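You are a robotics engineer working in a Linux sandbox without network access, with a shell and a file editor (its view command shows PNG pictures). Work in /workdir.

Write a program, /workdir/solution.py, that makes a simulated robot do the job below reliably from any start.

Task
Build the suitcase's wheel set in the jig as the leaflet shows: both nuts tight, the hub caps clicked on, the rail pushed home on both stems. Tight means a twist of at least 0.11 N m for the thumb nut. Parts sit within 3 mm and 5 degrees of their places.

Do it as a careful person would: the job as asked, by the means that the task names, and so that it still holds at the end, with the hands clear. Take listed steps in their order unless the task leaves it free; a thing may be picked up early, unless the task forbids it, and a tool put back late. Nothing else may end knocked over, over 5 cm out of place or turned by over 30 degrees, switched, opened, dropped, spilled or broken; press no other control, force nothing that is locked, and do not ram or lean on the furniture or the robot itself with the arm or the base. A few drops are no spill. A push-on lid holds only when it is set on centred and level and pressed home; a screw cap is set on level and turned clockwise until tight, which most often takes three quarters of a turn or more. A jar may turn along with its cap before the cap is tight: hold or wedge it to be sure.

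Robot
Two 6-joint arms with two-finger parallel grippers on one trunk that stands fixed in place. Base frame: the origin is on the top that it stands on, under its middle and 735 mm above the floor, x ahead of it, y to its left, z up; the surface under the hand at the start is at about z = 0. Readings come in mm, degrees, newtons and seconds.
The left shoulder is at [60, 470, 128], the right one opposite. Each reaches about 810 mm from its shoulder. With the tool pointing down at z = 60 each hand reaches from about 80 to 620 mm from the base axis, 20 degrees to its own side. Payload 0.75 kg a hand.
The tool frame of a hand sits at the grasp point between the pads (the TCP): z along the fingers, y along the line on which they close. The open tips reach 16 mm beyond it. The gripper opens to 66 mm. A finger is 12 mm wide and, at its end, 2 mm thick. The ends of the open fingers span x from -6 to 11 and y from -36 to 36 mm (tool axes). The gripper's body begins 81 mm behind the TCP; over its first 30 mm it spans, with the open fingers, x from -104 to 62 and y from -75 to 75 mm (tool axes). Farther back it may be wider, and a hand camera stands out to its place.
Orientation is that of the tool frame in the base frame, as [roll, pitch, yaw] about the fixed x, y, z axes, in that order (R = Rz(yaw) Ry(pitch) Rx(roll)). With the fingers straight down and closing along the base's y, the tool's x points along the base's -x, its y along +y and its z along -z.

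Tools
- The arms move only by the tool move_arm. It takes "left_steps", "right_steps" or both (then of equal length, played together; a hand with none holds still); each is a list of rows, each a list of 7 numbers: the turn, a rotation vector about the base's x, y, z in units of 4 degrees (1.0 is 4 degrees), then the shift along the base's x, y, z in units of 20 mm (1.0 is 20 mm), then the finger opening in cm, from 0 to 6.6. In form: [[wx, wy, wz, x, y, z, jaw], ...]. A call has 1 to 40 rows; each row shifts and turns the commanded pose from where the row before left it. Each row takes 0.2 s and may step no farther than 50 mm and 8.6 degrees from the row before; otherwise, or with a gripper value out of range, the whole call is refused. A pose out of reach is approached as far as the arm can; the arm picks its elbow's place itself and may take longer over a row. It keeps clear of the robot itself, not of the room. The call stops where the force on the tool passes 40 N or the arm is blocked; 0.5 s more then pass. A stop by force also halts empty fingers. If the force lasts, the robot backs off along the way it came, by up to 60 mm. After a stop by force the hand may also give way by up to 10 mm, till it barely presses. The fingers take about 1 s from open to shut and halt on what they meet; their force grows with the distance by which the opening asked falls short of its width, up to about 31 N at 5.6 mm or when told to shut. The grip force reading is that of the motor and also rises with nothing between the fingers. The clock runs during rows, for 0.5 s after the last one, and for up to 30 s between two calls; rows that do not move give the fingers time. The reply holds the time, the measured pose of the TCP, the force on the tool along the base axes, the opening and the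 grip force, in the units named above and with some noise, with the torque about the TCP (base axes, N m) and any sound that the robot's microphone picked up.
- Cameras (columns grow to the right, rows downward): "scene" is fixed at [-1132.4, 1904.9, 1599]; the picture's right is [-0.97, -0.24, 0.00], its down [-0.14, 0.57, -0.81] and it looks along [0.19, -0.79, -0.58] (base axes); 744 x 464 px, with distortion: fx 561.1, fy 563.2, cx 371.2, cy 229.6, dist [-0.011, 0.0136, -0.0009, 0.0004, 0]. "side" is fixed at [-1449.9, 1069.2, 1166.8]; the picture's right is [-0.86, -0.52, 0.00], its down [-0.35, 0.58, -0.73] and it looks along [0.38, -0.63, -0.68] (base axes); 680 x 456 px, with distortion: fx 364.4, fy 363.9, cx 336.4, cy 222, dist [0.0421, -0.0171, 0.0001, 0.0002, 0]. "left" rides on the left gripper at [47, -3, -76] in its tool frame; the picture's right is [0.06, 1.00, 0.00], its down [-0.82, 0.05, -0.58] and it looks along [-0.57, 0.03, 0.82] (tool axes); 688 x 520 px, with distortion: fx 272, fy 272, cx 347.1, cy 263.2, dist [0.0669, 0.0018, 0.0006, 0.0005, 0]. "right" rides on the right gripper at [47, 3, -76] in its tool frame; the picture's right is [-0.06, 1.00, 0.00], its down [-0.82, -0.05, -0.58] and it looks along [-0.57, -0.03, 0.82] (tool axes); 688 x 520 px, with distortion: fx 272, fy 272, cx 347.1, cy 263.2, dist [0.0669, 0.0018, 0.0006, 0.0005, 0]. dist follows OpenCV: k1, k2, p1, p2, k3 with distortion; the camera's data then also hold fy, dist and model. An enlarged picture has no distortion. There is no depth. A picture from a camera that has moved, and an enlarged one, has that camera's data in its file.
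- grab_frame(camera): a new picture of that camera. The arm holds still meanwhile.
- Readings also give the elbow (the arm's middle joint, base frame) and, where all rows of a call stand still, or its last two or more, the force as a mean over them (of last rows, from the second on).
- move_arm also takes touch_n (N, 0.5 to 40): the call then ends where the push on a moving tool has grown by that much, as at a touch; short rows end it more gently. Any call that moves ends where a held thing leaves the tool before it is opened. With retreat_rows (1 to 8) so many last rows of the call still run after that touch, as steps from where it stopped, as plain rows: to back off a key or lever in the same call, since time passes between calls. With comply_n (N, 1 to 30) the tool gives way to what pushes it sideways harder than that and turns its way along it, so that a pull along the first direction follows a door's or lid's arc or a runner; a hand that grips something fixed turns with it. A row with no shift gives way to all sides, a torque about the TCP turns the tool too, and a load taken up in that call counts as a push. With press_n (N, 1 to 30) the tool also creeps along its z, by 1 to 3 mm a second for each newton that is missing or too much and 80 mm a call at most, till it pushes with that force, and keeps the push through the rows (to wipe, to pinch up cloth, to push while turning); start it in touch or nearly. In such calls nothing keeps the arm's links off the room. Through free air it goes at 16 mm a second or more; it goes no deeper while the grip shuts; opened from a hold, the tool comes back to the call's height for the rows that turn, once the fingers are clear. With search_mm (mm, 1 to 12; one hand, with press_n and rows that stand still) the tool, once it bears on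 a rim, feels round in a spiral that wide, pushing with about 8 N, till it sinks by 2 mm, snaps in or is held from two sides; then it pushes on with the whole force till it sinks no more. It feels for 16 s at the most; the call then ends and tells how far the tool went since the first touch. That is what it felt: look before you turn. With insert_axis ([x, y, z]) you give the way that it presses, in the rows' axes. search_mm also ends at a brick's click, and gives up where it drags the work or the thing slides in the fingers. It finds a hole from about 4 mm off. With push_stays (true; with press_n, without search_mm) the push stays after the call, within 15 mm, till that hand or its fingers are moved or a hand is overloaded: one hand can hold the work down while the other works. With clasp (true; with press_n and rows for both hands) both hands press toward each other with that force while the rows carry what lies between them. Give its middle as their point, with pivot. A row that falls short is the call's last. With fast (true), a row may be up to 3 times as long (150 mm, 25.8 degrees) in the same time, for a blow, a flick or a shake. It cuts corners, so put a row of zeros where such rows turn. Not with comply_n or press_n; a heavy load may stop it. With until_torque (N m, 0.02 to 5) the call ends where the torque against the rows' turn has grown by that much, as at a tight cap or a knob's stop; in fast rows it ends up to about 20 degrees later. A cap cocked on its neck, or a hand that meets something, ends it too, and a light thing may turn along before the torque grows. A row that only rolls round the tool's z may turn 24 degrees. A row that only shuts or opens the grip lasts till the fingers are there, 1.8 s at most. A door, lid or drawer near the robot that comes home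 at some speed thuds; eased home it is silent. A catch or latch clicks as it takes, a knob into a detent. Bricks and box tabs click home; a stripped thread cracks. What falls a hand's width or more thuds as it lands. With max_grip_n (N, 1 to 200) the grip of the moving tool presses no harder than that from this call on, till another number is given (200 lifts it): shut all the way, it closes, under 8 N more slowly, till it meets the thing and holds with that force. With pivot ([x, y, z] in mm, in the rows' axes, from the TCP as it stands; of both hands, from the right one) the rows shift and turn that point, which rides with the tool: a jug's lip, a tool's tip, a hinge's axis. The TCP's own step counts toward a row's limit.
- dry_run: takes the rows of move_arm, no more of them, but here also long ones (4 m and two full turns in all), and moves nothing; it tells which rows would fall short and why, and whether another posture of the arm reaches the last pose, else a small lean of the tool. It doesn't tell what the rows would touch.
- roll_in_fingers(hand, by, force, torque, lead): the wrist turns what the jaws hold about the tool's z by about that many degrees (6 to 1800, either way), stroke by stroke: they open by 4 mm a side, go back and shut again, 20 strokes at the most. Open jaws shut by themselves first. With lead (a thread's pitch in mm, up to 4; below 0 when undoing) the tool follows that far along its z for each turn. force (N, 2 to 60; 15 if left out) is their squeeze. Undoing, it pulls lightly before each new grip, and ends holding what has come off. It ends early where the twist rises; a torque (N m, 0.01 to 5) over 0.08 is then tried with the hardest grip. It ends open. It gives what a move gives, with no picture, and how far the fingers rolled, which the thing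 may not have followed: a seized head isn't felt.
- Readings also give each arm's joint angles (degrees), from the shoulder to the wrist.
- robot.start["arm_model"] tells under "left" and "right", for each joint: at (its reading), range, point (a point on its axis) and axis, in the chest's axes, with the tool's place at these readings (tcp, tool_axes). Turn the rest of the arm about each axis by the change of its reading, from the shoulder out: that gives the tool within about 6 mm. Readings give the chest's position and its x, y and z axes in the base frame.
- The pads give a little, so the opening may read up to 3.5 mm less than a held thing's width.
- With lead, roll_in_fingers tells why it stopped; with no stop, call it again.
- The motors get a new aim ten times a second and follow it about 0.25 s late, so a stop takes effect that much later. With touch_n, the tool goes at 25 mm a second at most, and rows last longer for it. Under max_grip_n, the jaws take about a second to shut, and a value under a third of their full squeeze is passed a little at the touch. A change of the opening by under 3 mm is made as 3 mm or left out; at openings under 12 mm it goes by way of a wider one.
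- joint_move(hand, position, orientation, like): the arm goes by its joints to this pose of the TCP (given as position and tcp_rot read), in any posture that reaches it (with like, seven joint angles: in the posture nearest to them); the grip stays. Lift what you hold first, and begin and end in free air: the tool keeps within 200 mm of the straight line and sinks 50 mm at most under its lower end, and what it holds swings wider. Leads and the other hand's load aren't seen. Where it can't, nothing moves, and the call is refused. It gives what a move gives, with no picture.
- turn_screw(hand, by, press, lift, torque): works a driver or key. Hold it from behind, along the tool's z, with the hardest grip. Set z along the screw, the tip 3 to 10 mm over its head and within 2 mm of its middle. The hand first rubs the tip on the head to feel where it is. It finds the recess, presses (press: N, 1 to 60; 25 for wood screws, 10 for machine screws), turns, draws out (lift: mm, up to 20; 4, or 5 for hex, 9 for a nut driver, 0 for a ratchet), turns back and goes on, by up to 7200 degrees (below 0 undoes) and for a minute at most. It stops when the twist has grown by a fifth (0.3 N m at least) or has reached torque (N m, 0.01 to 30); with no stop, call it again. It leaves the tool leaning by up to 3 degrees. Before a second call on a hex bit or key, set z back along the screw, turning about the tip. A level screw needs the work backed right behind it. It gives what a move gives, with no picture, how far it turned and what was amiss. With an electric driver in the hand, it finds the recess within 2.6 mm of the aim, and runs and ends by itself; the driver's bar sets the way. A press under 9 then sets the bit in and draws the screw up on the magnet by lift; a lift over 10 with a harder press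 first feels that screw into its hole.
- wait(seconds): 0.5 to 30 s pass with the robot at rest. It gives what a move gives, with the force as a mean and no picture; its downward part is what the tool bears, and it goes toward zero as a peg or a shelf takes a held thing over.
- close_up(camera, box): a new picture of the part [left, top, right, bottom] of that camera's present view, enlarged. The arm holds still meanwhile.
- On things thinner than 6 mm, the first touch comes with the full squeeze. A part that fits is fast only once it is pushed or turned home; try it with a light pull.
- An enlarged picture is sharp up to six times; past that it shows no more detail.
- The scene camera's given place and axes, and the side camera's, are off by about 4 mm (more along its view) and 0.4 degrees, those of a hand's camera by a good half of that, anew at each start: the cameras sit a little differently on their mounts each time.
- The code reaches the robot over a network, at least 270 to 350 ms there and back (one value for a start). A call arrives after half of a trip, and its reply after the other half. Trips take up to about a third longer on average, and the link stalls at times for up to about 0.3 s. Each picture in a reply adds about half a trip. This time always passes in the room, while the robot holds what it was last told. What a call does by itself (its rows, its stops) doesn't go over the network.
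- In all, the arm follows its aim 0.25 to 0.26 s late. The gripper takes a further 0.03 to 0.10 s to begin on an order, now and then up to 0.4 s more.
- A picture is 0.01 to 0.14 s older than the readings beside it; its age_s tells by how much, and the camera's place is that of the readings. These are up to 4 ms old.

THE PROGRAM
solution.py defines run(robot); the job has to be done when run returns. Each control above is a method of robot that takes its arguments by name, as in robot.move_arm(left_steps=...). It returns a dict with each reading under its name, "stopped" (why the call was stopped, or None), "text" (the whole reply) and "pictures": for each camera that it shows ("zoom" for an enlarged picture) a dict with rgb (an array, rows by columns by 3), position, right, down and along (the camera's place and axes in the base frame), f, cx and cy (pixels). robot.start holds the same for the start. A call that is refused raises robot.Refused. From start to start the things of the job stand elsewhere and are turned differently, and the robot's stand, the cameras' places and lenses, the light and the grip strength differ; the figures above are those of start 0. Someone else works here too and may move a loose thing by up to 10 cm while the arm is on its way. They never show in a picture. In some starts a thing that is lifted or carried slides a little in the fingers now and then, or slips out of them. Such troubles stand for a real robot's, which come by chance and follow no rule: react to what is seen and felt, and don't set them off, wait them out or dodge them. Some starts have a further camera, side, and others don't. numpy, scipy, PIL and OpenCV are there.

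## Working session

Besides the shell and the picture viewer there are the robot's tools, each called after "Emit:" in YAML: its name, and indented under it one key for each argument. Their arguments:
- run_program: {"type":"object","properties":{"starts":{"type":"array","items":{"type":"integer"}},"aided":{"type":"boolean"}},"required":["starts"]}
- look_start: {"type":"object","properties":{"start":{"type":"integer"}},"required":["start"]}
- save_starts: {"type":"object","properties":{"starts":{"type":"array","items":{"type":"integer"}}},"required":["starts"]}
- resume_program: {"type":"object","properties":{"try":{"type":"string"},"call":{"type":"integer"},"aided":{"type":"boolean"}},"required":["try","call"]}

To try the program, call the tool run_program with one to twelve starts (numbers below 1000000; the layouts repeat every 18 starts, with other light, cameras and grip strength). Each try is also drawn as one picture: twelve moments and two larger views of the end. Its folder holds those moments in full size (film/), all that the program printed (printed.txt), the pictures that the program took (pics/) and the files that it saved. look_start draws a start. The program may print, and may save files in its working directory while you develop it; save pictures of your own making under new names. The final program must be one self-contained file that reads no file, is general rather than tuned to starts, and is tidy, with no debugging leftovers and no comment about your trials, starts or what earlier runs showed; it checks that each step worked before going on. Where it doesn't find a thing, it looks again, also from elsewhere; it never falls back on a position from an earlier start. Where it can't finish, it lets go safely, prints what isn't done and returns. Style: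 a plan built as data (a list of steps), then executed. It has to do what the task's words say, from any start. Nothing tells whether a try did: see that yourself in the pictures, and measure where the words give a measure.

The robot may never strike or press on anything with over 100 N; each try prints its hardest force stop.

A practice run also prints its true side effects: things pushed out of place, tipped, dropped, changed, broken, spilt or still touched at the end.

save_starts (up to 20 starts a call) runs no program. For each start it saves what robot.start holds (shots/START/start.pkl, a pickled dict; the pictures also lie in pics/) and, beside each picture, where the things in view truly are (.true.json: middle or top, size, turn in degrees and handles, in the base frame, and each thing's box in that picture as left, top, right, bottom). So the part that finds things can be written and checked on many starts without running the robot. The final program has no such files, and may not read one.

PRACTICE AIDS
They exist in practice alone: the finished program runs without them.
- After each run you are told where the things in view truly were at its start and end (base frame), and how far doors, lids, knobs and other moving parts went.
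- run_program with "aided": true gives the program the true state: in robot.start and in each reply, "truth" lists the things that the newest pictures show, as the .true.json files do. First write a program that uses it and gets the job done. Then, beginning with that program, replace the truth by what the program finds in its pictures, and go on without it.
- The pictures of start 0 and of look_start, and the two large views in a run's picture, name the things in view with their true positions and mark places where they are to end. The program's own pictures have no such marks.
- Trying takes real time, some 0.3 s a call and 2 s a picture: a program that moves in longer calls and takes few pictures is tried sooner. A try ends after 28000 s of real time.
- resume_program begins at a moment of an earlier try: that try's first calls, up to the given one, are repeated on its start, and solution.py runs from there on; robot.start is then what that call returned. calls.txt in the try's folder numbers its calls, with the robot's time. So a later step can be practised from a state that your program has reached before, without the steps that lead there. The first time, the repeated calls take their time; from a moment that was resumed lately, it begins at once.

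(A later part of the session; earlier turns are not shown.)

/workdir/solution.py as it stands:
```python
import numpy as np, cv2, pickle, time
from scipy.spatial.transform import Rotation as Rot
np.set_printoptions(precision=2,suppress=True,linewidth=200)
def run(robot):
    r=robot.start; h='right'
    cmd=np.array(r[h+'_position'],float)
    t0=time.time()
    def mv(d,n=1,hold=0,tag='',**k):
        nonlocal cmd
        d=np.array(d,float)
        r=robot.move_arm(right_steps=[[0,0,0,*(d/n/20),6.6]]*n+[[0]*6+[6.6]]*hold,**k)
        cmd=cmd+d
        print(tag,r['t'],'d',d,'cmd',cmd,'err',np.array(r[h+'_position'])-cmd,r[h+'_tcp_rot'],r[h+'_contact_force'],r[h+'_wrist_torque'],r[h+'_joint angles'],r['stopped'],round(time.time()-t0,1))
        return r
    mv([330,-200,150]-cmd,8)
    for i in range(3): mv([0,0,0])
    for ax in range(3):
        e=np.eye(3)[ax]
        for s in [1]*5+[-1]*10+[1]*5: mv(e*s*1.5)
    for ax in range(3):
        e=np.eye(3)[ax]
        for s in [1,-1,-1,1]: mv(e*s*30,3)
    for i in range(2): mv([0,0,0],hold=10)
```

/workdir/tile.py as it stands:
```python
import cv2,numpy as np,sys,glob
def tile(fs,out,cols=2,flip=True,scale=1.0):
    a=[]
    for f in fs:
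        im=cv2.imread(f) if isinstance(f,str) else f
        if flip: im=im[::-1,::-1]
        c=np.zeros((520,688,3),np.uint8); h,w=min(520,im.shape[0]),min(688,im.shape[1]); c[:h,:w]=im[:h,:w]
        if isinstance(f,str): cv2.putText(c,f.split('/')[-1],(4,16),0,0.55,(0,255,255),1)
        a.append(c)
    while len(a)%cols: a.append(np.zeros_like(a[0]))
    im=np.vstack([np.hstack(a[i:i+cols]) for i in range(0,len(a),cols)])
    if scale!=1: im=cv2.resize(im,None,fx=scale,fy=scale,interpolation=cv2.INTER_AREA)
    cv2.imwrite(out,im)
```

View /workdir/v/a.png

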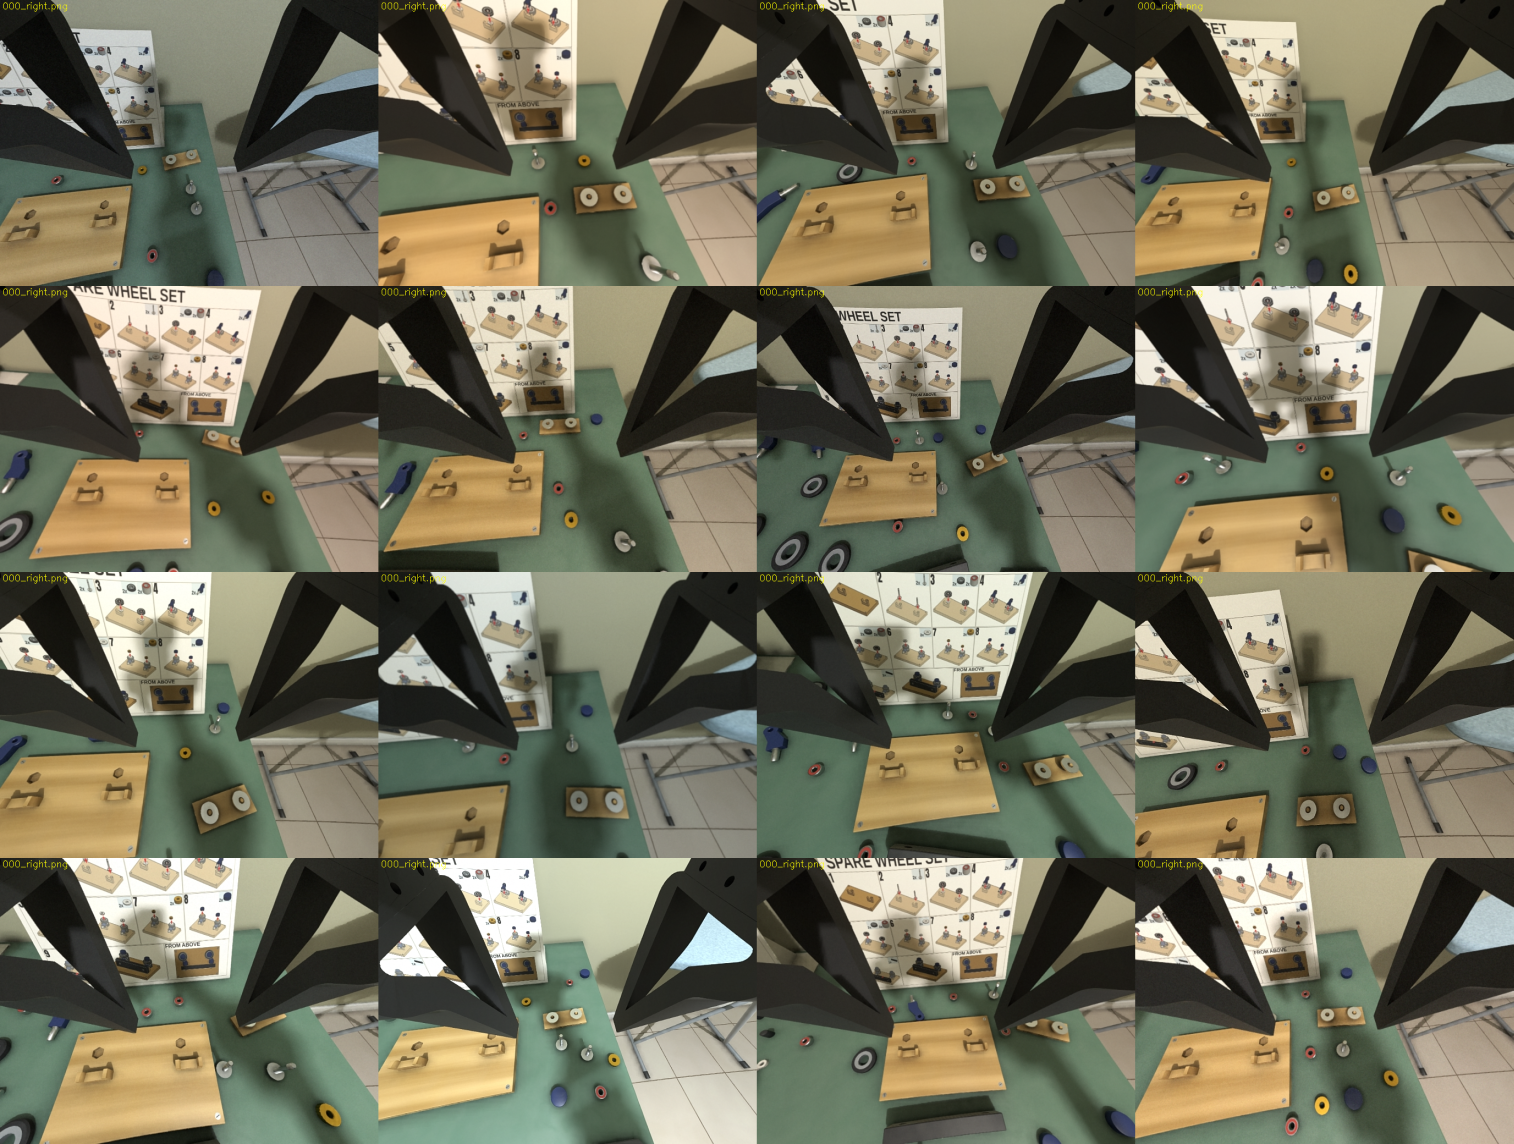

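```bash
cd /workdir; mkdir -p src; cat > src/e_kin.py <<'EOF'
import numpy as np, cv2, pickle, time, os
from scipy.spatial.transform import Rotation as Rot
np.set_printoptions(precision=2,suppress=True,linewidth=200)
L1,L2,L3,A2=305.9,300.0,199.75,11.235
def rz(a):
    c,s=np.cos(np.radians(a)),np.sin(np.radians(a)); return np.array([[c,-s,0],[s,c,0],[0,0,1.]])
def ry(a):
    c,s=np.cos(np.radians(a)),np.sin(np.radians(a)); return np.array([[c,0,s],[0,1.,0],[-s,0,c]])
def rx(a):
    c,s=np.cos(np.radians(a)),np.sin(np.radians(a)); return np.array([[1.,0,0],[0,c,-s],[0,s,c]])
DOWN=ry(180)
def shoulder(h): return np.array([60.,470. if h=='left' else -470.,128.])
def fk(h,q):
    """q: heading, shoulder, elbow, roll, pitch, roll (degrees), unmirrored"""
    R1=rz(q[0]); e=shoulder(h)+R1@ry(q[1]+A2)[:,2]*L1
    R3=R1@ry(q[1]+q[2]); w=e+R3[:,2]*L2
    R=R3@rz(q[3])@ry(q[4])@rz(q[5])
    return w+R[:,2]*L3,R
def ik(h,p,R):
    w=np.array(p)-R[:,2]*L3-shoulder(h); D=np.linalg.norm(w)
    if D>L1+L2-1: return None
    q1=np.degrees(np.arctan2(w[1],w[0])); a=np.degrees(np.arctan2(np.hypot(w[0],w[1]),w[2]))
    al=np.degrees(np.arccos((L1**2+D*D-L2**2)/(2*L1*D))); be=np.degrees(np.arccos((L2**2+D*D-L1**2)/(2*L2*D)))
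    q2=a-al-A2; q3=a+be-q2
    M=(rz(q1)@ry(q2+q3)).T@R
    return np.array([q1,q2,q3,np.degrees(np.arctan2(M[1,2],M[0,2])),np.degrees(np.arccos(np.clip(M[2,2],-1,1))),np.degrees(np.arctan2(M[2,1],-M[2,0]))])
def rpose(r,h): return np.array(r[h+'_position'],float),Rot.from_euler('xyz',r[h+'_tcp_rot'],degrees=True).as_matrix()
def rq(r,h):
    q=np.array(r[h+'_joint angles'],float)[[0,1,3,4,5,6]]
    return q*([-1,1,1,-1,1,-1] if h=='left' else 1)
def strip(r):
    return {k:v for k,v in r.items() if k not in('pictures',)}
class Arm0:
    def __init__(s,robot,h,log):
        s.robot,s.h,s.log=robot,h,log; s.r=robot.start; s.p,s.R=rpose(s.r,h); s.jaw=6.6
    def rows(s,poses):
        rows=[]
        for p,R in poses:
            d=p-s.p; w=Rot.from_matrix(R@s.R.T).as_rotvec(degrees=True)
            n=int(max(np.ceil(np.linalg.norm(d)/35),np.ceil(np.linalg.norm(w)/8),1))
            rows+=[[*(w/n/4),*(d/n/20),s.jaw]]*n; s.p,s.R=np.array(p,float),R
        return rows
    def go(s,poses,hold=0,tag='',**k):
        rows=s.rows(poses)+[[0]*6+[s.jaw]]*hold
        while rows:
            s.r=s.robot.move_arm(**{s.h+'_steps':rows[:40]},**k); rows=rows[40:]
        s.log.append(dict(kind='move',h=s.h,tag=tag,cmd=(s.p,s.R),r=strip(s.r),wall=time.time()))
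        return s.r
    def snap(s,tag=''):
        f=s.robot.grab_frame(camera=s.h)
        s.log.append(dict(kind='pic',h=s.h,tag=tag,cmd=(s.p,s.R),r=strip(s.r),pic=f['pictures'][s.h],truth=f.get('truth'),wall=time.time()))
        return f['pictures'][s.h]
EOF
cat > src/x1.py <<'EOF'
def run(robot):
    print(os.getcwd(), os.path.exists('/workdir/src'))
    log=[]; a=Arm0(robot,'right',log); rng=np.random.default_rng(1)
    try:
        # same pose from both sides of each joint
        q0=ik('right',[330,-190,230],DOWN)
        a.go([fk('right',q0)],1); a.snap('first')
        for j in range(6):
            for s in (1,-1):
                q=q0.copy(); q[j]-=s*6
                a.go([fk('right',q)]); a.go([fk('right',q0)],5,tag=f'j{j}{s}'); a.snap(f'j{j}{s}')
        for i in range(36):
            while True:
                p=np.array([rng.uniform(220,420),rng.uniform(-380,-20),rng.uniform(150,320)])
                R=rz(rng.uniform(-70,70))@ry(rng.uniform(-10,30))@rx(rng.uniform(-20,20))@DOWN
                q=ik('right',p,R)
                if q is None or not(35<q[2]<150 and 20<q[4]<120 and abs(q[5])<150): continue
                c=p+R@[47,3,-76]; d=np.array([340,-190,15])-c; d/=np.linalg.norm(d)
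                if d@(R@np.array([-0.25,0,0.97]))>0.95: break
            a.go([(p,R)],5,tag='rand'); a.snap('rand')
    finally:
        pickle.dump(log,open('log.pkl','wb'))
EOF
cat src/e_kin.py src/x1.py > solution.py
```

```text
(no output)
```

Emit:
run_program:
  starts: [0,1,9]
  aided: true

```text
start 0: the program ran to its end; ended at 186 s after 110 calls; force stops 0; side effects: none; picture: runs/007_start0/film.png
truly, at the start (base frame, mm): wheel axle middle [218.0, -242.0, 31.0], turned -92.0 degrees; wheel bearing middle [515.0, 189.0, 7.0], turned -99.0 degrees; suitcase wheel middle [609.0, 58.0, 6.0], turned 13.0 degrees; wheel bearing middle [273.0, 148.0, 7.0], turned -6.0 degrees; suitcase wheel middle [147.0, -38.0, 6.0], turned -86.0 degrees; castor leg middle [363.0, 32.0, 7.0], turned -95.0 degrees; wheel washer middle [428.0, -366.0, 20.0], turned -103.0 degrees; wheel axle middle [541.0, -476.0, 31.0], turned 143.0 degrees; wheel bearing middle [455.0, -194.0, 7.0], turned 115.0 degrees; suitcase wheel middle [227.0, 38.0, 6.0], turned 140.0 degrees; suitcase wheel middle [467.0, -89.0, 6.0], turned -60.0 degrees; castor leg middle [127.0, 65.0, 7.0], turned 6.0 degrees; wheel washer middle [414.0, -426.0, 20.0], turned -103.0 degrees; castor rail middle [110.0, -256.0, 22.0], turned 77.0 degrees; thumb nut middle [302.0, -342.0, 5.0], turned 116.0 degrees; hub cap middle [467.0, -493.0, 6.0], turned 48.0 degrees
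truly, at the end (base frame, mm): wheel axle middle [218.0, -242.0, 31.0], turned -92.0 degrees; wheel bearing middle [515.0, 189.0, 7.0], turned -99.0 degrees; suitcase wheel middle [609.0, 58.0, 6.0], turned 13.0 degrees; suitcase wheel middle [147.0, -38.0, 6.0], turned -86.0 degrees; castor leg middle [363.0, 32.0, 7.0], turned -95.0 degrees; wheel washer middle [428.0, -366.0, 20.0], turned -103.0 degrees; wheel axle middle [541.0, -476.0, 31.0], turned 143.0 degrees; wheel bearing middle [455.0, -194.0, 7.0], turned 115.0 degrees; suitcase wheel middle [227.0, 38.0, 6.0], turned 140.0 degrees; wheel bearing middle [459.0, 11.0, 7.0], turned -26.0 degrees; suitcase wheel middle [467.0, -89.0, 6.0], turned -60.0 degrees; castor leg middle [127.0, 65.0, 7.0], turned 6.0 degrees; wheel washer middle [414.0, -426.0, 20.0], turned -103.0 degrees; castor rail middle [110.0, -256.0, 22.0], turned 77.0 degrees; thumb nut middle [302.0, -342.0, 5.0], turned 116.0 degrees; hub cap middle [467.0, -493.0, 6.0], turned 48.0 degrees
/workdir/runs/007_start0 True

start 1: the program ran to its end; ended at 185 s after 110 calls; force stops 0; side effects: none; picture: runs/007_start1/film.png
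truly, at the start (base frame, mm): wheel axle middle [221.0, -328.0, 31.0], turned -161.0 degrees; wheel bearing middle [371.0, 163.0, 7.0], turned 47.0 degrees; suitcase wheel middle [126.0, -14.0, 6.0], turned -64.0 degrees; wheel bearing middle [558.0, 96.0, 7.0], turned 67.0 degrees; suitcase wheel middle [249.0, 36.0, 6.0], turned -1.0 degrees; castor leg middle [471.0, 173.0, 7.0], turned -148.0 degrees; wheel washer middle [352.0, -370.0, 20.0], turned -88.0 degrees; wheel axle middle [413.0, -327.0, 31.0], turned -58.0 degrees; wheel bearing middle [478.0, -231.0, 7.0], turned 75.0 degrees; suitcase wheel middle [129.0, -104.0, 6.0], turned 32.0 degrees; wheel bearing middle [450.0, -14.0, 7.0], turned -155.0 degrees; suitcase wheel middle [323.0, 49.0, 6.0], turned -96.0 degrees; castor leg middle [427.0, 49.0, 7.0], turned -107.0 degrees; wheel washer middle [354.0, -432.0, 20.0], turned -88.0 degrees; castor rail middle [86.0, -185.0, 22.0], turned -173.0 degrees; thumb nut middle [97.0, -331.0, 5.0], turned 45.0 degrees
truly, at the end (base frame, mm): wheel axle middle [221.0, -328.0, 31.0], turned -161.0 degrees; wheel bearing middle [371.0, 163.0, 7.0], turned 47.0 degrees; suitcase wheel middle [126.0, -14.0, 6.0], turned -64.0 degrees; wheel bearing middle [558.0, 96.0, 7.0], turned 67.0 degrees; suitcase wheel middle [249.0, 36.0, 6.0], turned -1.0 degrees; castor leg middle [471.0, 173.0, 7.0], turned -148.0 degrees; wheel washer middle [352.0, -370.0, 20.0], turned -88.0 degrees; wheel axle middle [413.0, -327.0, 31.0], turned -58.0 degrees; wheel bearing middle [478.0, -231.0, 7.0], turned 75.0 degrees; suitcase wheel middle [129.0, -104.0, 6.0], turned 32.0 degrees; wheel bearing middle [450.0, -14.0, 7.0], turned -155.0 degrees; suitcase wheel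 middle [323.0, 49.0, 6.0], turned -96.0 degrees; castor leg middle [427.0, 49.0, 7.0], turned -107.0 degrees; wheel washer middle [354.0, -432.0, 20.0], turned -88.0 degrees; castor rail middle [86.0, -185.0, 22.0], turned -173.0 degrees; thumb nut middle [97.0, -331.0, 5.0], turned 45.0 degrees
/workdir/runs/007_start1 True

start 9: the program ran to its end; ended at 182 s after 110 calls; force stops 0; side effects: none; picture: runs/007_start9/film.png
truly, at the start (base frame, mm): wheel axle middle [483.0, -127.0, 31.0], turned 74.0 degrees; wheel bearing middle [511.0, -281.0, 7.0], turned -80.0 degrees; suitcase wheel middle [350.0, 0.0, 6.0], turned -104.0 degrees; wheel bearing middle [431.0, 22.0, 7.0], turned 177.0 degrees; suitcase wheel middle [249.0, 104.0, 6.0], turned 85.0 degrees; castor leg middle [417.0, 94.0, 7.0], turned 68.0 degrees; wheel washer middle [310.0, -458.0, 20.0], turned -104.0 degrees; wheel axle middle [436.0, -462.0, 31.0], turned 93.0 degrees; wheel bearing middle [279.0, -60.0, 7.0], turned -110.0 degrees; suitcase wheel middle [53.0, -188.0, 6.0], turned -160.0 degrees; wheel bearing middle [466.0, -62.0, 7.0], turned 19.0 degrees; suitcase wheel middle [185.0, -39.0, 6.0], turned 76.0 degrees; castor leg middle [547.0, 88.0, 7.0], turned -60.0 degrees; wheel washer middle [295.0, -518.0, 20.0], turned -104.0 degrees; castor rail middle [145.0, -314.0, 22.0], turned 147.0 degrees; thumb nut middle [377.0, -521.0, 5.0], turned 78.0 degrees
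truly, at the end (base frame, mm): wheel axle middle [483.0, -127.0, 31.0], turned 74.0 degrees; wheel bearing middle [511.0, -281.0, 7.0], turned -80.0 degrees; suitcase wheel middle [350.0, 0.0, 6.0], turned -104.0 degrees; wheel bearing middle [431.0, 22.0, 7.0], turned 177.0 degrees; suitcase wheel middle [249.0, 104.0, 6.0], turned 85.0 degrees; castor leg middle [417.0, 94.0, 7.0], turned 68.0 degrees; wheel washer middle [310.0, -458.0, 20.0], turned -104.0 degrees; wheel axle middle [436.0, -462.0, 31.0], turned 93.0 degrees; wheel bearing middle [279.0, -60.0, 7.0], turned -110.0 degrees; suitcase wheel middle [53.0, -188.0, 6.0], turned -160.0 degrees; wheel bearing middle [466.0, -62.0, 7.0], turned 19.0 degrees; suitcase wheel middle [185.0, -39.0, 6.0], turned 76.0 degrees; castor leg middle [547.0, 88.0, 7.0], turned -60.0 degrees; wheel washer middle [295.0, -518.0, 20.0], turned -104.0 degrees; castor rail middle [145.0, -314.0, 22.0], turned 147.0 degrees; thumb nut middle [377.0, -521.0, 5.0], turned 78.0 degrees
/workdir/runs/007_start9 True
```

```bash
cd /workdir; ls runs; ls runs/007*
```

```text
002_start1
003_start0
004_start0
005_start0
006_start0
007_start0
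007_start1
007_start9
runs/007_start0:
calls.txt
film
film.png
log.pkl
pics
printed.txt
solution.py

runs/007_start1:
calls.txt
film
film.png
log.pkl
pics
printed.txt
solution.py

runs/007_start9:
calls.txt
film
film.png
log.pkl
pics
printed.txt
solution.py
```

```bash
cd /workdir; python3 -c "
from tile import *
fs=sorted(glob.glob('runs/007_start0/pics/*_right.png'))
tile([fs[1],fs[15],fs[20],fs[25]],'v/a.png',2,True)
import pickle
L=pickle.load(open('runs/007_start0/log.pkl','rb'))
print([round(b['wall']-a['wall'],2) for a,b in zip(L[30:50],L[31:51])])
"
```

```text
[0.96, 0.48, 0.79, 0.76, 0.48, 0.96, 0.75, 1.46, 0.92, 1.62, 0.73, 1.29, 0.9, 1.17, 0.77, 1.41, 0.98, 1.49, 0.8, 1.48]
```

View /workdir/v/a.png

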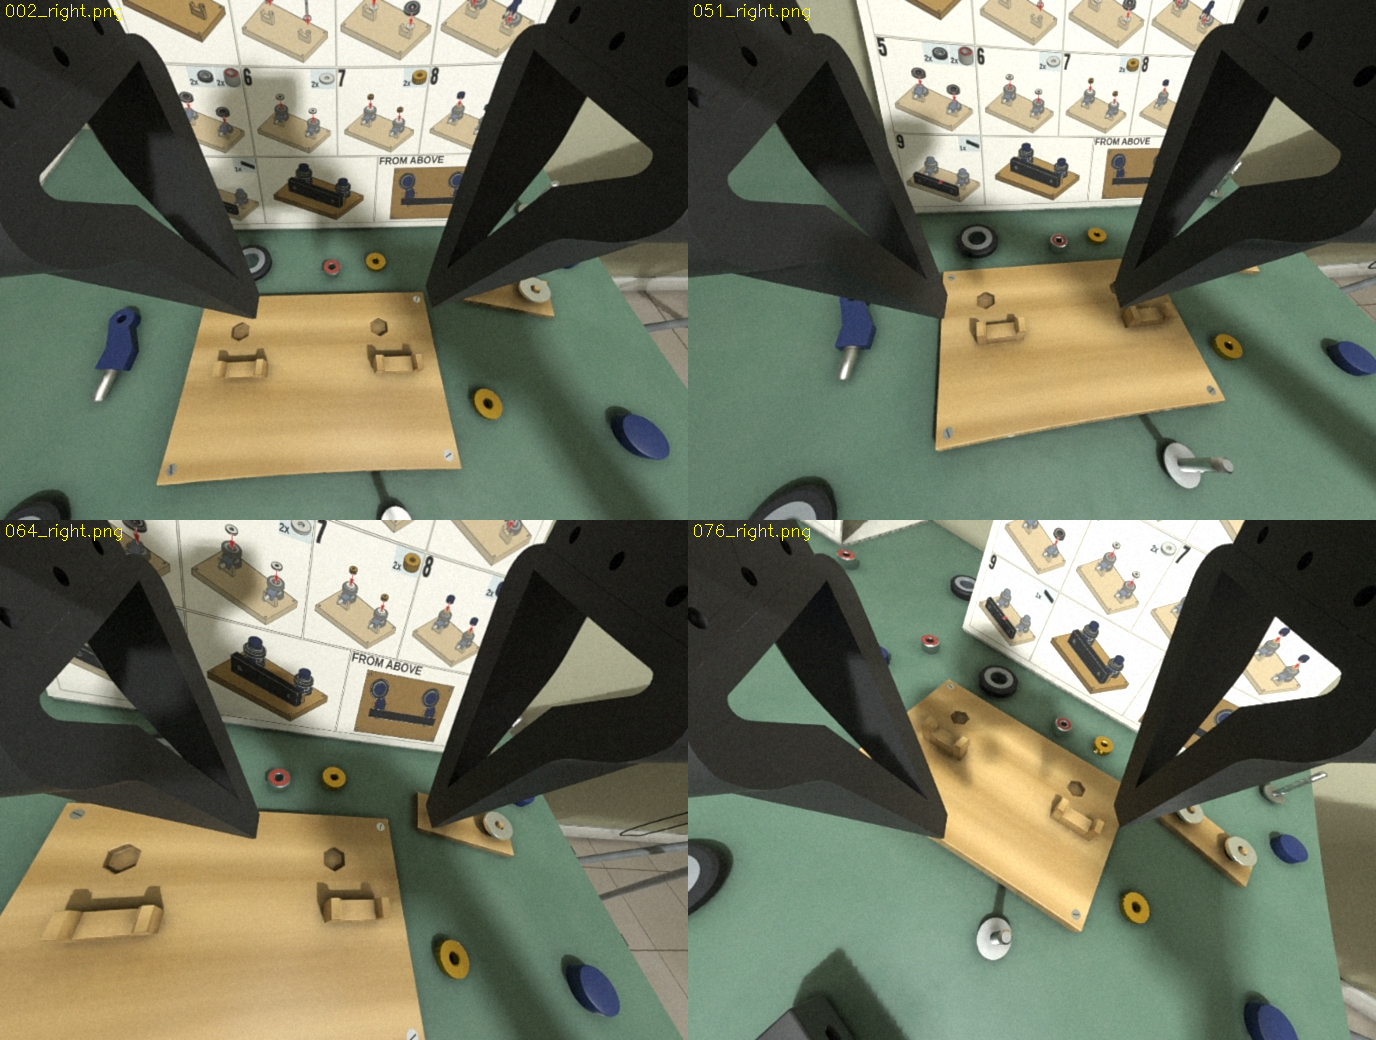

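```bash
cd /workdir; python3 -c "import matplotlib; print(matplotlib.__version__)"; cat > col0.py <<'EOF'
import numpy as np, cv2, json, pickle
from tile import tile
crops={}
for s in range(18):
    d=pickle.load(open(f'shots/{s}/start.pkl','rb'))
    for h in('right','left'):
        im=d['pictures'][h]['rgb']; f=cv2.GaussianBlur(im.astype(np.float32),(0,0),1)+2
        a=np.log(f[...,0]/f[...,1]); b=np.log(f[...,2]/f[...,1])
        m=(a<-0.1)&(b<0.02)&(f[...,1]>50)
        print(s,h,np.median(f[m],0).round(0),np.percentile(a[m],[10,50,90]).round(2),np.percentile(b[m],[10,50,90]).round(2)) if h=='right' or s<4 else 0
        for t in json.load(open(f'shots/{s}/pics/000_{h}.true.json'))['things']:
            if 'box' in t:
                l,tp,r,bt=t['box']
                if l>=3 and tp>=3 and r<684 and bt<516 and r-l>18:
                    crops.setdefault(t['name'],[]).append(cv2.resize(im[tp-3:bt+3,l-3:r+3,::-1],(64,64),interpolation=cv2.INTER_CUBIC))
rows=[]
for n,c in crops.items():
    c=(c+[np.zeros((64,64,3),np.uint8)]*22)[:22]; rows.append(np.hstack(c))
cv2.imwrite('v/a.png',np.vstack(rows))
EOF
python3 col0.py
```

```text
0 right [113. 143. 121.] [-0.25 -0.23 -0.19] [-0.22 -0.17 -0.13]
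0 left [ 95. 122. 104.] [-0.27 -0.25 -0.19] [-0.25 -0.16 -0.14]
1 right [110. 140. 113.] [-0.25 -0.23 -0.17] [-0.28 -0.22 -0.19]
1 left [111. 126.  94.] [-0.13 -0.12 -0.11] [-0.31 -0.3  -0.28]
2 right [75. 96. 85.] [-0.27 -0.25 -0.22] [-0.19 -0.13 -0.1 ]
2 left [69. 88. 78.] [-0.26 -0.23 -0.19] [-0.13 -0.12 -0.09]
3 right [108. 125.  98.] [-0.16 -0.14 -0.11] [-0.33 -0.25 -0.23]
3 left [ 96. 112.  88.] [-0.17 -0.15 -0.12] [-0.27 -0.24 -0.22]
4 right [ 86. 104.  83.] [-0.2  -0.18 -0.16] [-0.32 -0.23 -0.21]
5 right [ 89. 105.  82.] [-0.18 -0.16 -0.14] [-0.32 -0.25 -0.23]
6 right [ 96. 110.  90.] [-0.16 -0.14 -0.11] [-0.3  -0.21 -0.19]
7 right [ 88. 105.  84.] [-0.19 -0.17 -0.14] [-0.32 -0.24 -0.21]
8 right [80. 98. 81.] [-0.21 -0.19 -0.16] [-0.26 -0.18 -0.16]
9 right [100. 122. 102.] [-0.21 -0.19 -0.16] [-0.27 -0.18 -0.17]
10 right [ 93. 115.  93.] [-0.23 -0.21 -0.18] [-0.3  -0.21 -0.19]
11 right [76. 98. 84.] [-0.28 -0.26 -0.23] [-0.24 -0.16 -0.15]
12 right [ 89. 113.  92.] [-0.25 -0.23 -0.2 ] [-0.29 -0.2  -0.18]
13 right [ 87. 103.  82.] [-0.19 -0.17 -0.14] [-0.32 -0.24 -0.22]
14 right [102. 128. 108.] [-0.24 -0.22 -0.19] [-0.26 -0.17 -0.15]
15 right [118. 152. 131.] [-0.26 -0.24 -0.21] [-0.22 -0.15 -0.12]
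16 right [103. 124. 102.] [-0.19 -0.18 -0.15] [-0.28 -0.2  -0.18]
17 right [105. 124. 103.] [-0.19 -0.16 -0.14] [-0.27 -0.19 -0.17]Traceback (most recent call last):
  File "<string>", line 1, in <module>
    import matplotlib; print(matplotlib.__version__)
    ^^^^^^^^^^^^^^^^^
ModuleNotFoundError: No module named 'matplotlib'
```

View /workdir/v/a.png

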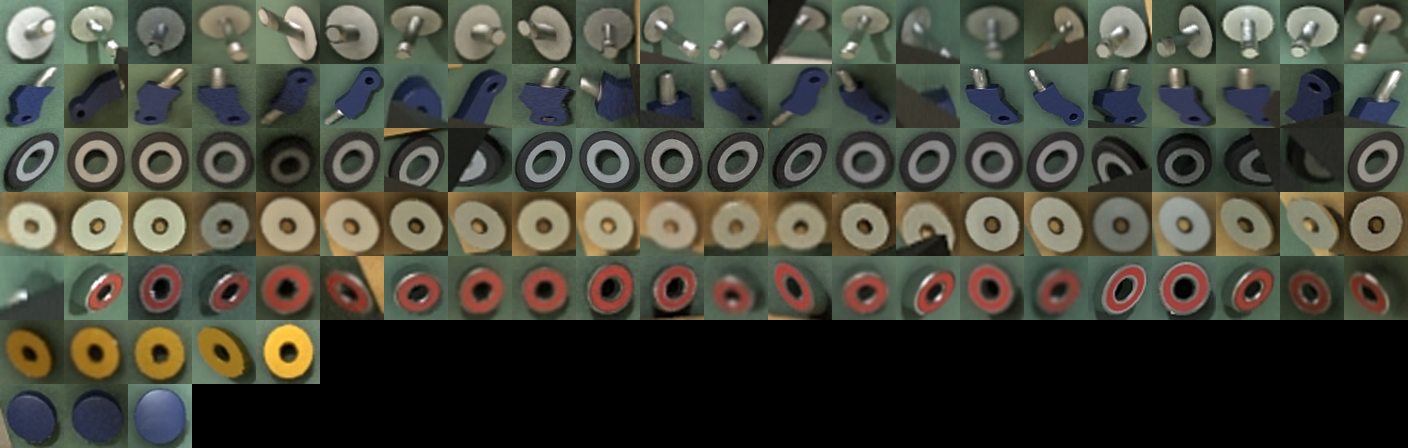

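```bash
cd /workdir; cat > src/e_vis.py <<'EOF'
from scipy import ndimage as ndi
from scipy.optimize import least_squares
class View:
    def __init__(s,pic,tint=None):
        s.rgb=pic['rgb'].astype(np.float32); s.f=pic['f']; s.c0=np.array([pic['cx'],pic['cy']])
        s.dist=np.array(pic.get('dist',np.zeros(5)),float)
        s.K=np.array([[s.f,0,s.c0[0]],[0,pic.get('fy',s.f),s.c0[1]],[0,0,1]])
        R=np.column_stack([pic['right'],pic['down'],pic['along']]); u,_,v=np.linalg.svd(R)
        s.R0,s.p0=u@v,np.array(pic['position'],float); s.R,s.p=s.R0,s.p0
        f=cv2.GaussianBlur(s.rgb,(0,0),0.8)+3
        a=np.log(f[...,0]/f[...,1]); b=np.log(f[...,2]/f[...,1])
        if tint is None:
            m=(a<-0.09)&(b<0.02)&(f[...,1]>50); tint=np.array([np.median(a[m])+0.22,np.median(b[m])+0.17])
        s.tint=tint; s.a=a-tint[0]; s.b=b-tint[1]; s.g=f[...,1]
        s.rgb=s.rgb*np.exp([-tint[0],0,-tint[1]]).astype(np.float32)
    def project(s,P):
        d=(np.asarray(P,float)-s.p)@s.R; z=np.maximum(d[...,2],1e-3); x=d[...,0]/z; y=d[...,1]/z
        k1,k2,p1,p2,_=s.dist; r2=x*x+y*y; k=1+k1*r2+k2*r2*r2
        return np.stack([x*k+2*p1*x*y+p2*(r2+2*x*x),y*k+p1*(r2+2*y*y)+2*p2*x*y],-1)*s.f+s.c0
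    def norm(s,uv):
        uv=np.asarray(uv,float); n=cv2.undistortPointsIter(uv.reshape(-1,1,2),s.K,s.dist,None,None,(3,20,1e-9)).reshape(uv.shape)
        return np.concatenate([n,np.ones(uv.shape[:-1]+(1,))],-1)
    def onplane(s,uv,z):
        d=s.norm(uv)@s.R.T; return s.p+d*((z-s.p[2])/d[...,2])[...,None]
    def sample(s,img,uv):
        return cv2.remap(img,uv[...,0].astype(np.float32),uv[...,1].astype(np.float32),cv2.INTER_CUBIC,borderMode=cv2.BORDER_REPLICATE)
    def inside(s,uv,m=2):
        return (uv[...,0]>m)&(uv[...,1]>m)&(uv[...,0]<s.rgb.shape[1]-1-m)&(uv[...,1]<s.rgb.shape[0]-1-m)
def ring(v,w,c,r,span,n=48):
    """edge where feature w.rgb falls outward; returns centre, radius, rms, fraction"""
    img=v.rgb@np.array(w,np.float32); c=np.array(c,float)
    th=np.arange(n)*2*np.pi/n; e=np.column_stack([np.cos(th),np.sin(th),0*th])
    px=np.linalg.norm(c-v.p)/v.f
    for it in range(3):
        sp=span if it==0 else max(min(span,2.5*px),0.8)
        t=np.linspace(-sp-2*px,sp+2*px,41)
        uv=v.project(c+e[:,None]*(r+t)[None,:,None])
        if not v.inside(uv).all(): return None
        pr=v.sample(img,uv); g=-ndi.gaussian_filter1d(pr,max(0.6*px/(t[1]-t[0]),0.8),axis=1,order=1,mode='nearest')
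        g2=np.where(abs(t)<=sp,g,-1e9); k=g2.argmax(1).clip(1,39); i=np.arange(n)
        y0,y1,y2=g[i,k-1],g[i,k],g[i,k+1]; d=np.clip(0.5*(y0-y2)/np.minimum(y0-2*y1+y2,-1e-6),-1,1)
        rr=r+t[k]+d*(t[1]-t[0]); wt=np.clip(y1/max(np.median(y1),1e-6),0,1)**2
        A=np.column_stack([e[:,:2],np.ones(n)]); ww=wt.copy()
        for _ in range(6):
            x=np.linalg.lstsq(A*np.sqrt(ww)[:,None],rr*np.sqrt(ww),rcond=None)[0]; res=rr-A@x
            ww=wt/(1+(res/(0.35*px))**2)**2
        c[:2]+=x[:2]; r=x[2]
    return c,r,np.sqrt(np.median(res**2))/px,np.mean((abs(res)<0.6*px)&(wt>0.15))
def blobs(m,lo=12):
    n,lab,st,cen=cv2.connectedComponentsWithStats(m.astype(np.uint8))
    return [(cen[i],st[i],lab==i) for i in range(1,n) if st[i,4]>=lo]
EOF
cat > cal1.py <<'EOF'
import sys; exec(open('src/e_kin.py').read()); exec(open('src/e_vis.py').read())
run=sys.argv[1]
L=[e for e in pickle.load(open(run+'/log.pkl','rb')) if e['kind']=='pic']
V=[View(e['pic']) for e in L]
tint=np.median([v.tint for v in V],0); V=[View(e['pic'],tint) for e in L]
SPEC={'bearing':((1,-1,0),9.5,13),'nut':((1,0,-1),12.5,9),'wheel':((.3,.4,.3),19.5,12),'washer':((0,0,1),15.2,22),'screw':((-.6,0,1),4.5,18)}
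def detect(v):
    out=[]
    green=(v.a<-0.1)&(v.b<0); wood=(v.a>0.12)&(v.b<-0.3)
    def holes(m): return ndi.binary_fill_holes(m)
    cand={'bearing':holes((v.a>0.45)&(v.b>-0.3)),'nut':holes((v.a>0.12)&(v.b<-0.9)),
      'wheel':holes((abs(v.a)<0.1)&(abs(v.b)<0.12)&(v.g>0.85*np.median(v.g[green]))),'screw':holes(wood)&~wood}
    cand['washer']=holes((abs(v.a)<0.1)&(v.b>-0.25)&(v.b<0.12)&(v.g>0.85*np.median(v.g[green])))
    for k,m in cand.items():
        w,r,z=SPEC[k]
        for cen,st,mk in blobs(m):
            c=v.onplane(cen,z)
            d=(c-v.p); D=np.linalg.norm(d); dz=d@v.R[:,2]
            if dz<0 or c[0]>640 or D>550: continue
            th=np.arange(16)*np.pi/8; uv=v.project(c+r*np.column_stack([np.cos(th),np.sin(th),0*th])); ar=cv2.contourArea(uv.astype(np.float32))
            if not 0.55<st[4]/ar<1.6: continue
            g=ring(v,w,c,r,2.0)
            if g and g[3]>0.7 and abs(g[1]/r-1)<0.13: out.append((k,g[0],g[1],g[2],g[3],v.project(g[0])))
    return out
D=[detect(v) for v in V]
pickle.dump((D,tint),open(run+'/det.pkl','wb'))
for i in (0,1,14,20):
    print([(k,*c[:2].round().astype(int).tolist(),round(float(r),1),round(float(e),2)) for k,c,r,e,f,uv in D[i]])
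print([len(d) for d in D])
EOF
python3 cal1.py runs/007_start0
```

```text
[('bearing', 471, -191, 10.0, 0.1), ('nut', 312, -330, 12.0, 0.11), ('nut', 479, -248, 12.8, 0.16), ('screw', 417, -286, 4.1, 0.1), ('washer', 421, -419, 15.3, 0.24)]
[('bearing', 470, -191, 10.0, 0.1), ('nut', 312, -330, 12.0, 0.12), ('nut', 478, -248, 12.7, 0.23), ('screw', 417, -286, 4.0, 0.13), ('washer', 420, -419, 15.3, 0.23)]
[('nut', 305, -320, 11.8, 0.17), ('nut', 472, -243, 12.7, 0.2)]
[('bearing', 477, 21, 10.0, 0.18), ('bearing', 544, 208, 10.4, 0.29), ('nut', 474, -241, 12.6, 0.17), ('wheel', 246, 43, 17.5, 0.16), ('screw', 419, -50, 4.0, 0.12), ('washer', 248, 38, 16.8, 0.16)]
[5, 5, 5, 5, 4, 4, 4, 4, 4, 4, 4, 5, 4, 5, 2, 5, 6, 6, 6, 4, 6, 5, 5, 6, 3, 2, 5, 4, 2, 4, 6, 5, 5, 8, 7, 4, 3, 5, 4, 6, 8, 4, 7, 5, 5, 7, 3, 6, 6]
```

```bash
cd /workdir; cat > cal2.py <<'EOF'
import sys; exec(open('src/e_kin.py').read()); exec(open('src/e_vis.py').read())
run=sys.argv[1]
LL=pickle.load(open(run+'/log.pkl','rb')); L=[e for e in LL if e['kind']=='pic']
D,tint=pickle.load(open(run+'/det.pkl','rb'))
V=[View(e['pic'],tint) for e in L]
SPEC={'bearing':((1,-1,0),9.5,13),'nut':((1,0,-1),12.3,9),'wheel':((.3,.4,.3),18.,12),'washer':((0,0,1),15.2,22),'screw':((-.6,0,1),4.0,18)}
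T={}
for e in LL:
    for t in (e.get('truth') or e['r'].get('truth') or []):
        for k in SPEC:
            if k in t['name'].split()[-1] and t['name'] in('wheel bearing','thumb nut','suitcase wheel','wheel washer'): T[(k,*t['centre'][:2])]=1
LM=[(k,np.array([x,y,SPEC[k][2]],float)) for k,x,y in T]
# mount from readings
Rm=Rot.from_matrix([rpose(e['r'],'right')[1].T@v.R0 for e,v in zip(L,V)]); Rmm=Rm.mean().as_matrix()
pm=np.array([Rmm@v.R0.T@(v.p0-rpose(e['r'],'right')[0]) for e,v in zip(L,V)])
print('mount',pm.mean(0),pm.std(0),(Rm*Rm.mean().inv()).as_rotvec(degrees=True).std(0)); pm=pm.mean(0)
Q=np.array([ik('right',v.p0-v.R0@Rmm.T@pm,v.R0@Rmm.T) for v in V]); Qr=np.array([rq(e['r'],'right') for e in L])
print('ik-joint',(Q-Qr).mean(0),(Q-Qr).std(0))
def cam(q,x):
    p,R=fk('right',q+x[:6]); return p+R@pm,R@Rmm
obs=[]
for i,d in enumerate(D):
    for k,c,r,e,f,uv in d:
        m=[(np.linalg.norm(c-P),j) for j,(kk,P) in enumerate(LM) if kk==k]
        if m and min(m)[0]<40: obs.append((i,min(m)[1],uv))
def res(x):
    for v,q in zip(V,Q): v.p,v.R=cam(q,x)
    return np.concatenate([V[i].project(LM[j][1])-uv for i,j,uv in obs])
s=least_squares(res,np.zeros(6),loss='soft_l1'); print('offsets',s.x,np.median(abs(res(s.x))))
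sc=np.array([V[i].onplane(uv,18) for i,d in enumerate(D) for k,c,r,e,f,uv in d if k=='screw'])
while len(sc):
    n=(np.linalg.norm(sc[:,None]-sc[None],axis=2)<8); k=n.sum(1).argmax()
    if n[k].sum()<3: break
    LM.append(('screw',np.median(sc[n[k]],0))); sc=sc[~n[k]]
print([(k,P.round().tolist()) for k,P in LM if k=='screw'])
dark=np.percentile([v.g for v in V],90,axis=0); finger=ndi.binary_dilation(dark<80,iterations=3)
cv2.imwrite('v/finger.png',finger*np.uint8(255))
X=np.zeros((len(V),6)); P=np.array([p for k,p in LM]); base=[(v.p,v.R) for v in V]
def setv(i,x): V[i].p=base[i][0]+x[:3]; V[i].R=Rot.from_rotvec(np.radians(x[3:])).as_matrix()@base[i][1]
for rnd in range(3):
    obs=[]
    for i,v in enumerate(V):
        for j,(k,_) in enumerate(LM):
            w,r,z=SPEC[k]; d=P[j]-v.p
            if d@v.R[:,2]<0.55*np.linalg.norm(d) or -d[2]/np.linalg.norm(d)<0.45: continue
            th=np.arange(12)*np.pi/6; uv=v.project(P[j]+(r+2)*np.column_stack([np.cos(th),np.sin(th),0*th]))
            if not v.inside(uv).all() or finger[uv[:,1].astype(int),uv[:,0].astype(int)].any(): continue
            g=ring(v,w,P[j],r,3.0 if rnd==0 else 1.5)
            if g and g[3]>0.75 and abs(g[1]-r)<1.0: obs.append((i,j,v.project(g[0]),g[1]))
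    cnt=np.bincount([o[0] for o in obs],minlength=len(V))
    from scipy.sparse import lil_matrix
    P0=np.array([p for k,p in LM]); nV=len(V)
    I=np.array([o[0] for o in obs]); J=np.array([o[1] for o in obs]); UV=np.array([o[2] for o in obs])
    pw=np.array([[.02,.02,.02] if k=='screw' else [.3,.3,.3] for k,_ in LM])
    def res(x):
        Xv=x[:6*nV].reshape(-1,6); Pp=x[6*nV:].reshape(-1,3); out=np.zeros((len(obs),2))
        for i in range(nV):
            setv(i,Xv[i]); m=I==i; out[m]=V[i].project(Pp[J[m]])-UV[m]
        return np.concatenate([out.ravel(),((Pp-P0)*pw).ravel(),(Xv*[.01,.01,.01,.03,.03,.03]).ravel()])
    S=lil_matrix((2*len(obs)+P.size+6*nV,6*nV+P.size),dtype=int)
    for n,(i,j) in enumerate(zip(I,J)): S[2*n:2*n+2,6*i:6*i+6]=1; S[2*n:2*n+2,6*nV+3*j:6*nV+3*j+3]=1
    for n in range(P.size): S[2*len(obs)+n,6*nV+n]=1
    for n in range(6*nV): S[2*len(obs)+P.size+n,n]=1
    s=least_squares(res,np.concatenate([X.ravel(),P.ravel()]),jac_sparsity=S,loss='soft_l1',f_scale=0.2,x_scale='jac',max_nfev=60,tr_options=dict(atol=1e-10,btol=1e-10))
    r=res(s.x); X=s.x[:6*nV].reshape(-1,6); P=s.x[6*nV:].reshape(-1,3)
    print('round',rnd,len(obs),'median px',np.median(abs(r[:2*len(obs)])).round(3),cnt.min(),np.median(cnt))
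for j,(k,p) in enumerate(LM):
    if (J==j).sum()>3: print(k,P[j],(P[j]-p),(J==j).sum(),np.median([o[3] for o in obs if o[1]==j]).round(2))
pickle.dump(dict(Q=Q,cam=[(v.p,v.R) for v in V],cnt=cnt,pm=pm,Rmm=Rmm,P=P,LM=LM,obs=obs,tags=[e['tag'] for e in L],cmd=[ik('right',*e['cmd']) for e in L],r=[e['r'] for e in L]),open(run+'/ba.pkl','wb'))
EOF
time python3 cal2.py runs/007_start0
```

```text
mount [ 47.69   2.67 -74.64] [0.38 0.6  0.16] [0.05 0.08 0.03]
ik-joint [ 0.04 -0.06  0.08 -0.05 -0.01  0.09] [0.07 0.09 0.11 0.07 0.07 0.07]
offsets [-1.43  0.02 -1.37  2.04  3.54 -3.14] 0.6732806719950588
[('screw', [406.0, -292.0, 18.0]), ('screw', [405.0, -57.0, 18.0])]
round 0 270 median px 0.028 4 5.0
round 1 278 median px 0.032 4 6.0
round 2 277 median px 0.03 4 6.0
bearing [515.12 189.23  12.98] [ 0.12  0.23 -0.02] 11 10.11
bearing [272.76 147.75  12.72] [-0.24 -0.25 -0.28] 6 9.91
wheel [147.15 -37.64  12.02] [0.15 0.36 0.02] 7 18.82
washer [ 428.03 -365.64   22.1 ] [0.03 0.36 0.1 ] 19 15.61
bearing [ 454.72 -193.67   13.4 ] [-0.28  0.33  0.4 ] 42 9.78
wheel [227.16  37.81  12.06] [ 0.16 -0.19  0.06] 6 18.83
wheel [467.12 -89.24  12.13] [ 0.12 -0.24  0.13] 5 18.94
washer [ 414.16 -426.02   21.88] [ 0.16 -0.02 -0.12] 16 15.61
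nut [ 301.79 -342.29    8.57] [-0.21 -0.29 -0.43] 36 12.49
nut [ 463.85 -250.53    8.91] [-0.15 -0.53 -0.09] 40 12.54
bearing [458.9   11.12  13.16] [-0.1   0.12  0.16] 22 9.85
screw [ 405.85 -291.09   18.48] [-0.32  0.7   0.48] 43 4.04
screw [406.01 -59.11  17.61] [ 0.72 -2.17 -0.39] 24 3.89
real	0m5.092s
user	0m4.576s
sys	0m0.693s
```

```bash
cd /workdir; python3 - <<'EOF'
s=open('cal2.py').read()
s=s.replace("print([(k,P.round()","""sc=sorted([P for k,P in LM if k=='screw'],key=lambda p:-p[0])[:2]; sc=sorted(sc,key=lambda p:p[1]); u=(sc[1]-sc[0])/np.linalg.norm(sc[1]-sc[0]); LM=[l for l in LM if l[0]!='screw']+[('screw',p+t*np.array([-u[1],u[0],0])) for p in sc for t in (0,float(sys.argv[2]))]
print([(k,P.round()""")
open('cal2.py','w').write(s)
EOF
cat > rect.py <<'EOF'
import sys; exec(open('src/e_kin.py').read()); exec(open('src/e_vis.py').read())
run='runs/007_start0'
L=[e for e in pickle.load(open(run+'/log.pkl','rb')) if e['kind']=='pic']; B=pickle.load(open(run+'/ba.pkl','rb'))
v=View(L[0]['pic']); v.p,v.R=B['cam'][0]
xs=np.arange(440,220,-0.25); ys=np.arange(-30,-320,-0.25)
G=np.stack([*np.meshgrid(xs,ys,indexing='ij'),np.full((len(xs),len(ys)),18.)],-1)
im=v.sample(v.rgb,v.project(G)).clip(0,255).astype(np.uint8)[...,::-1].copy()
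for x in range(240,440,20): cv2.putText(im,str(x),(0,(440-x)*4+4),0,.45,(0,0,255)); cv2.line(im,(35,(440-x)*4),(60,(440-x)*4),(0,0,255))
for y in range(-300,-30,20): cv2.putText(im,str(y),((-30-y)*4-20,12),0,.45,(0,0,255)); cv2.line(im,((-30-y)*4,15),((-30-y)*4,40),(0,0,255))
cv2.imwrite('v/a.png',im)
EOF
python3 rect.py
```

```text
(no output)
```

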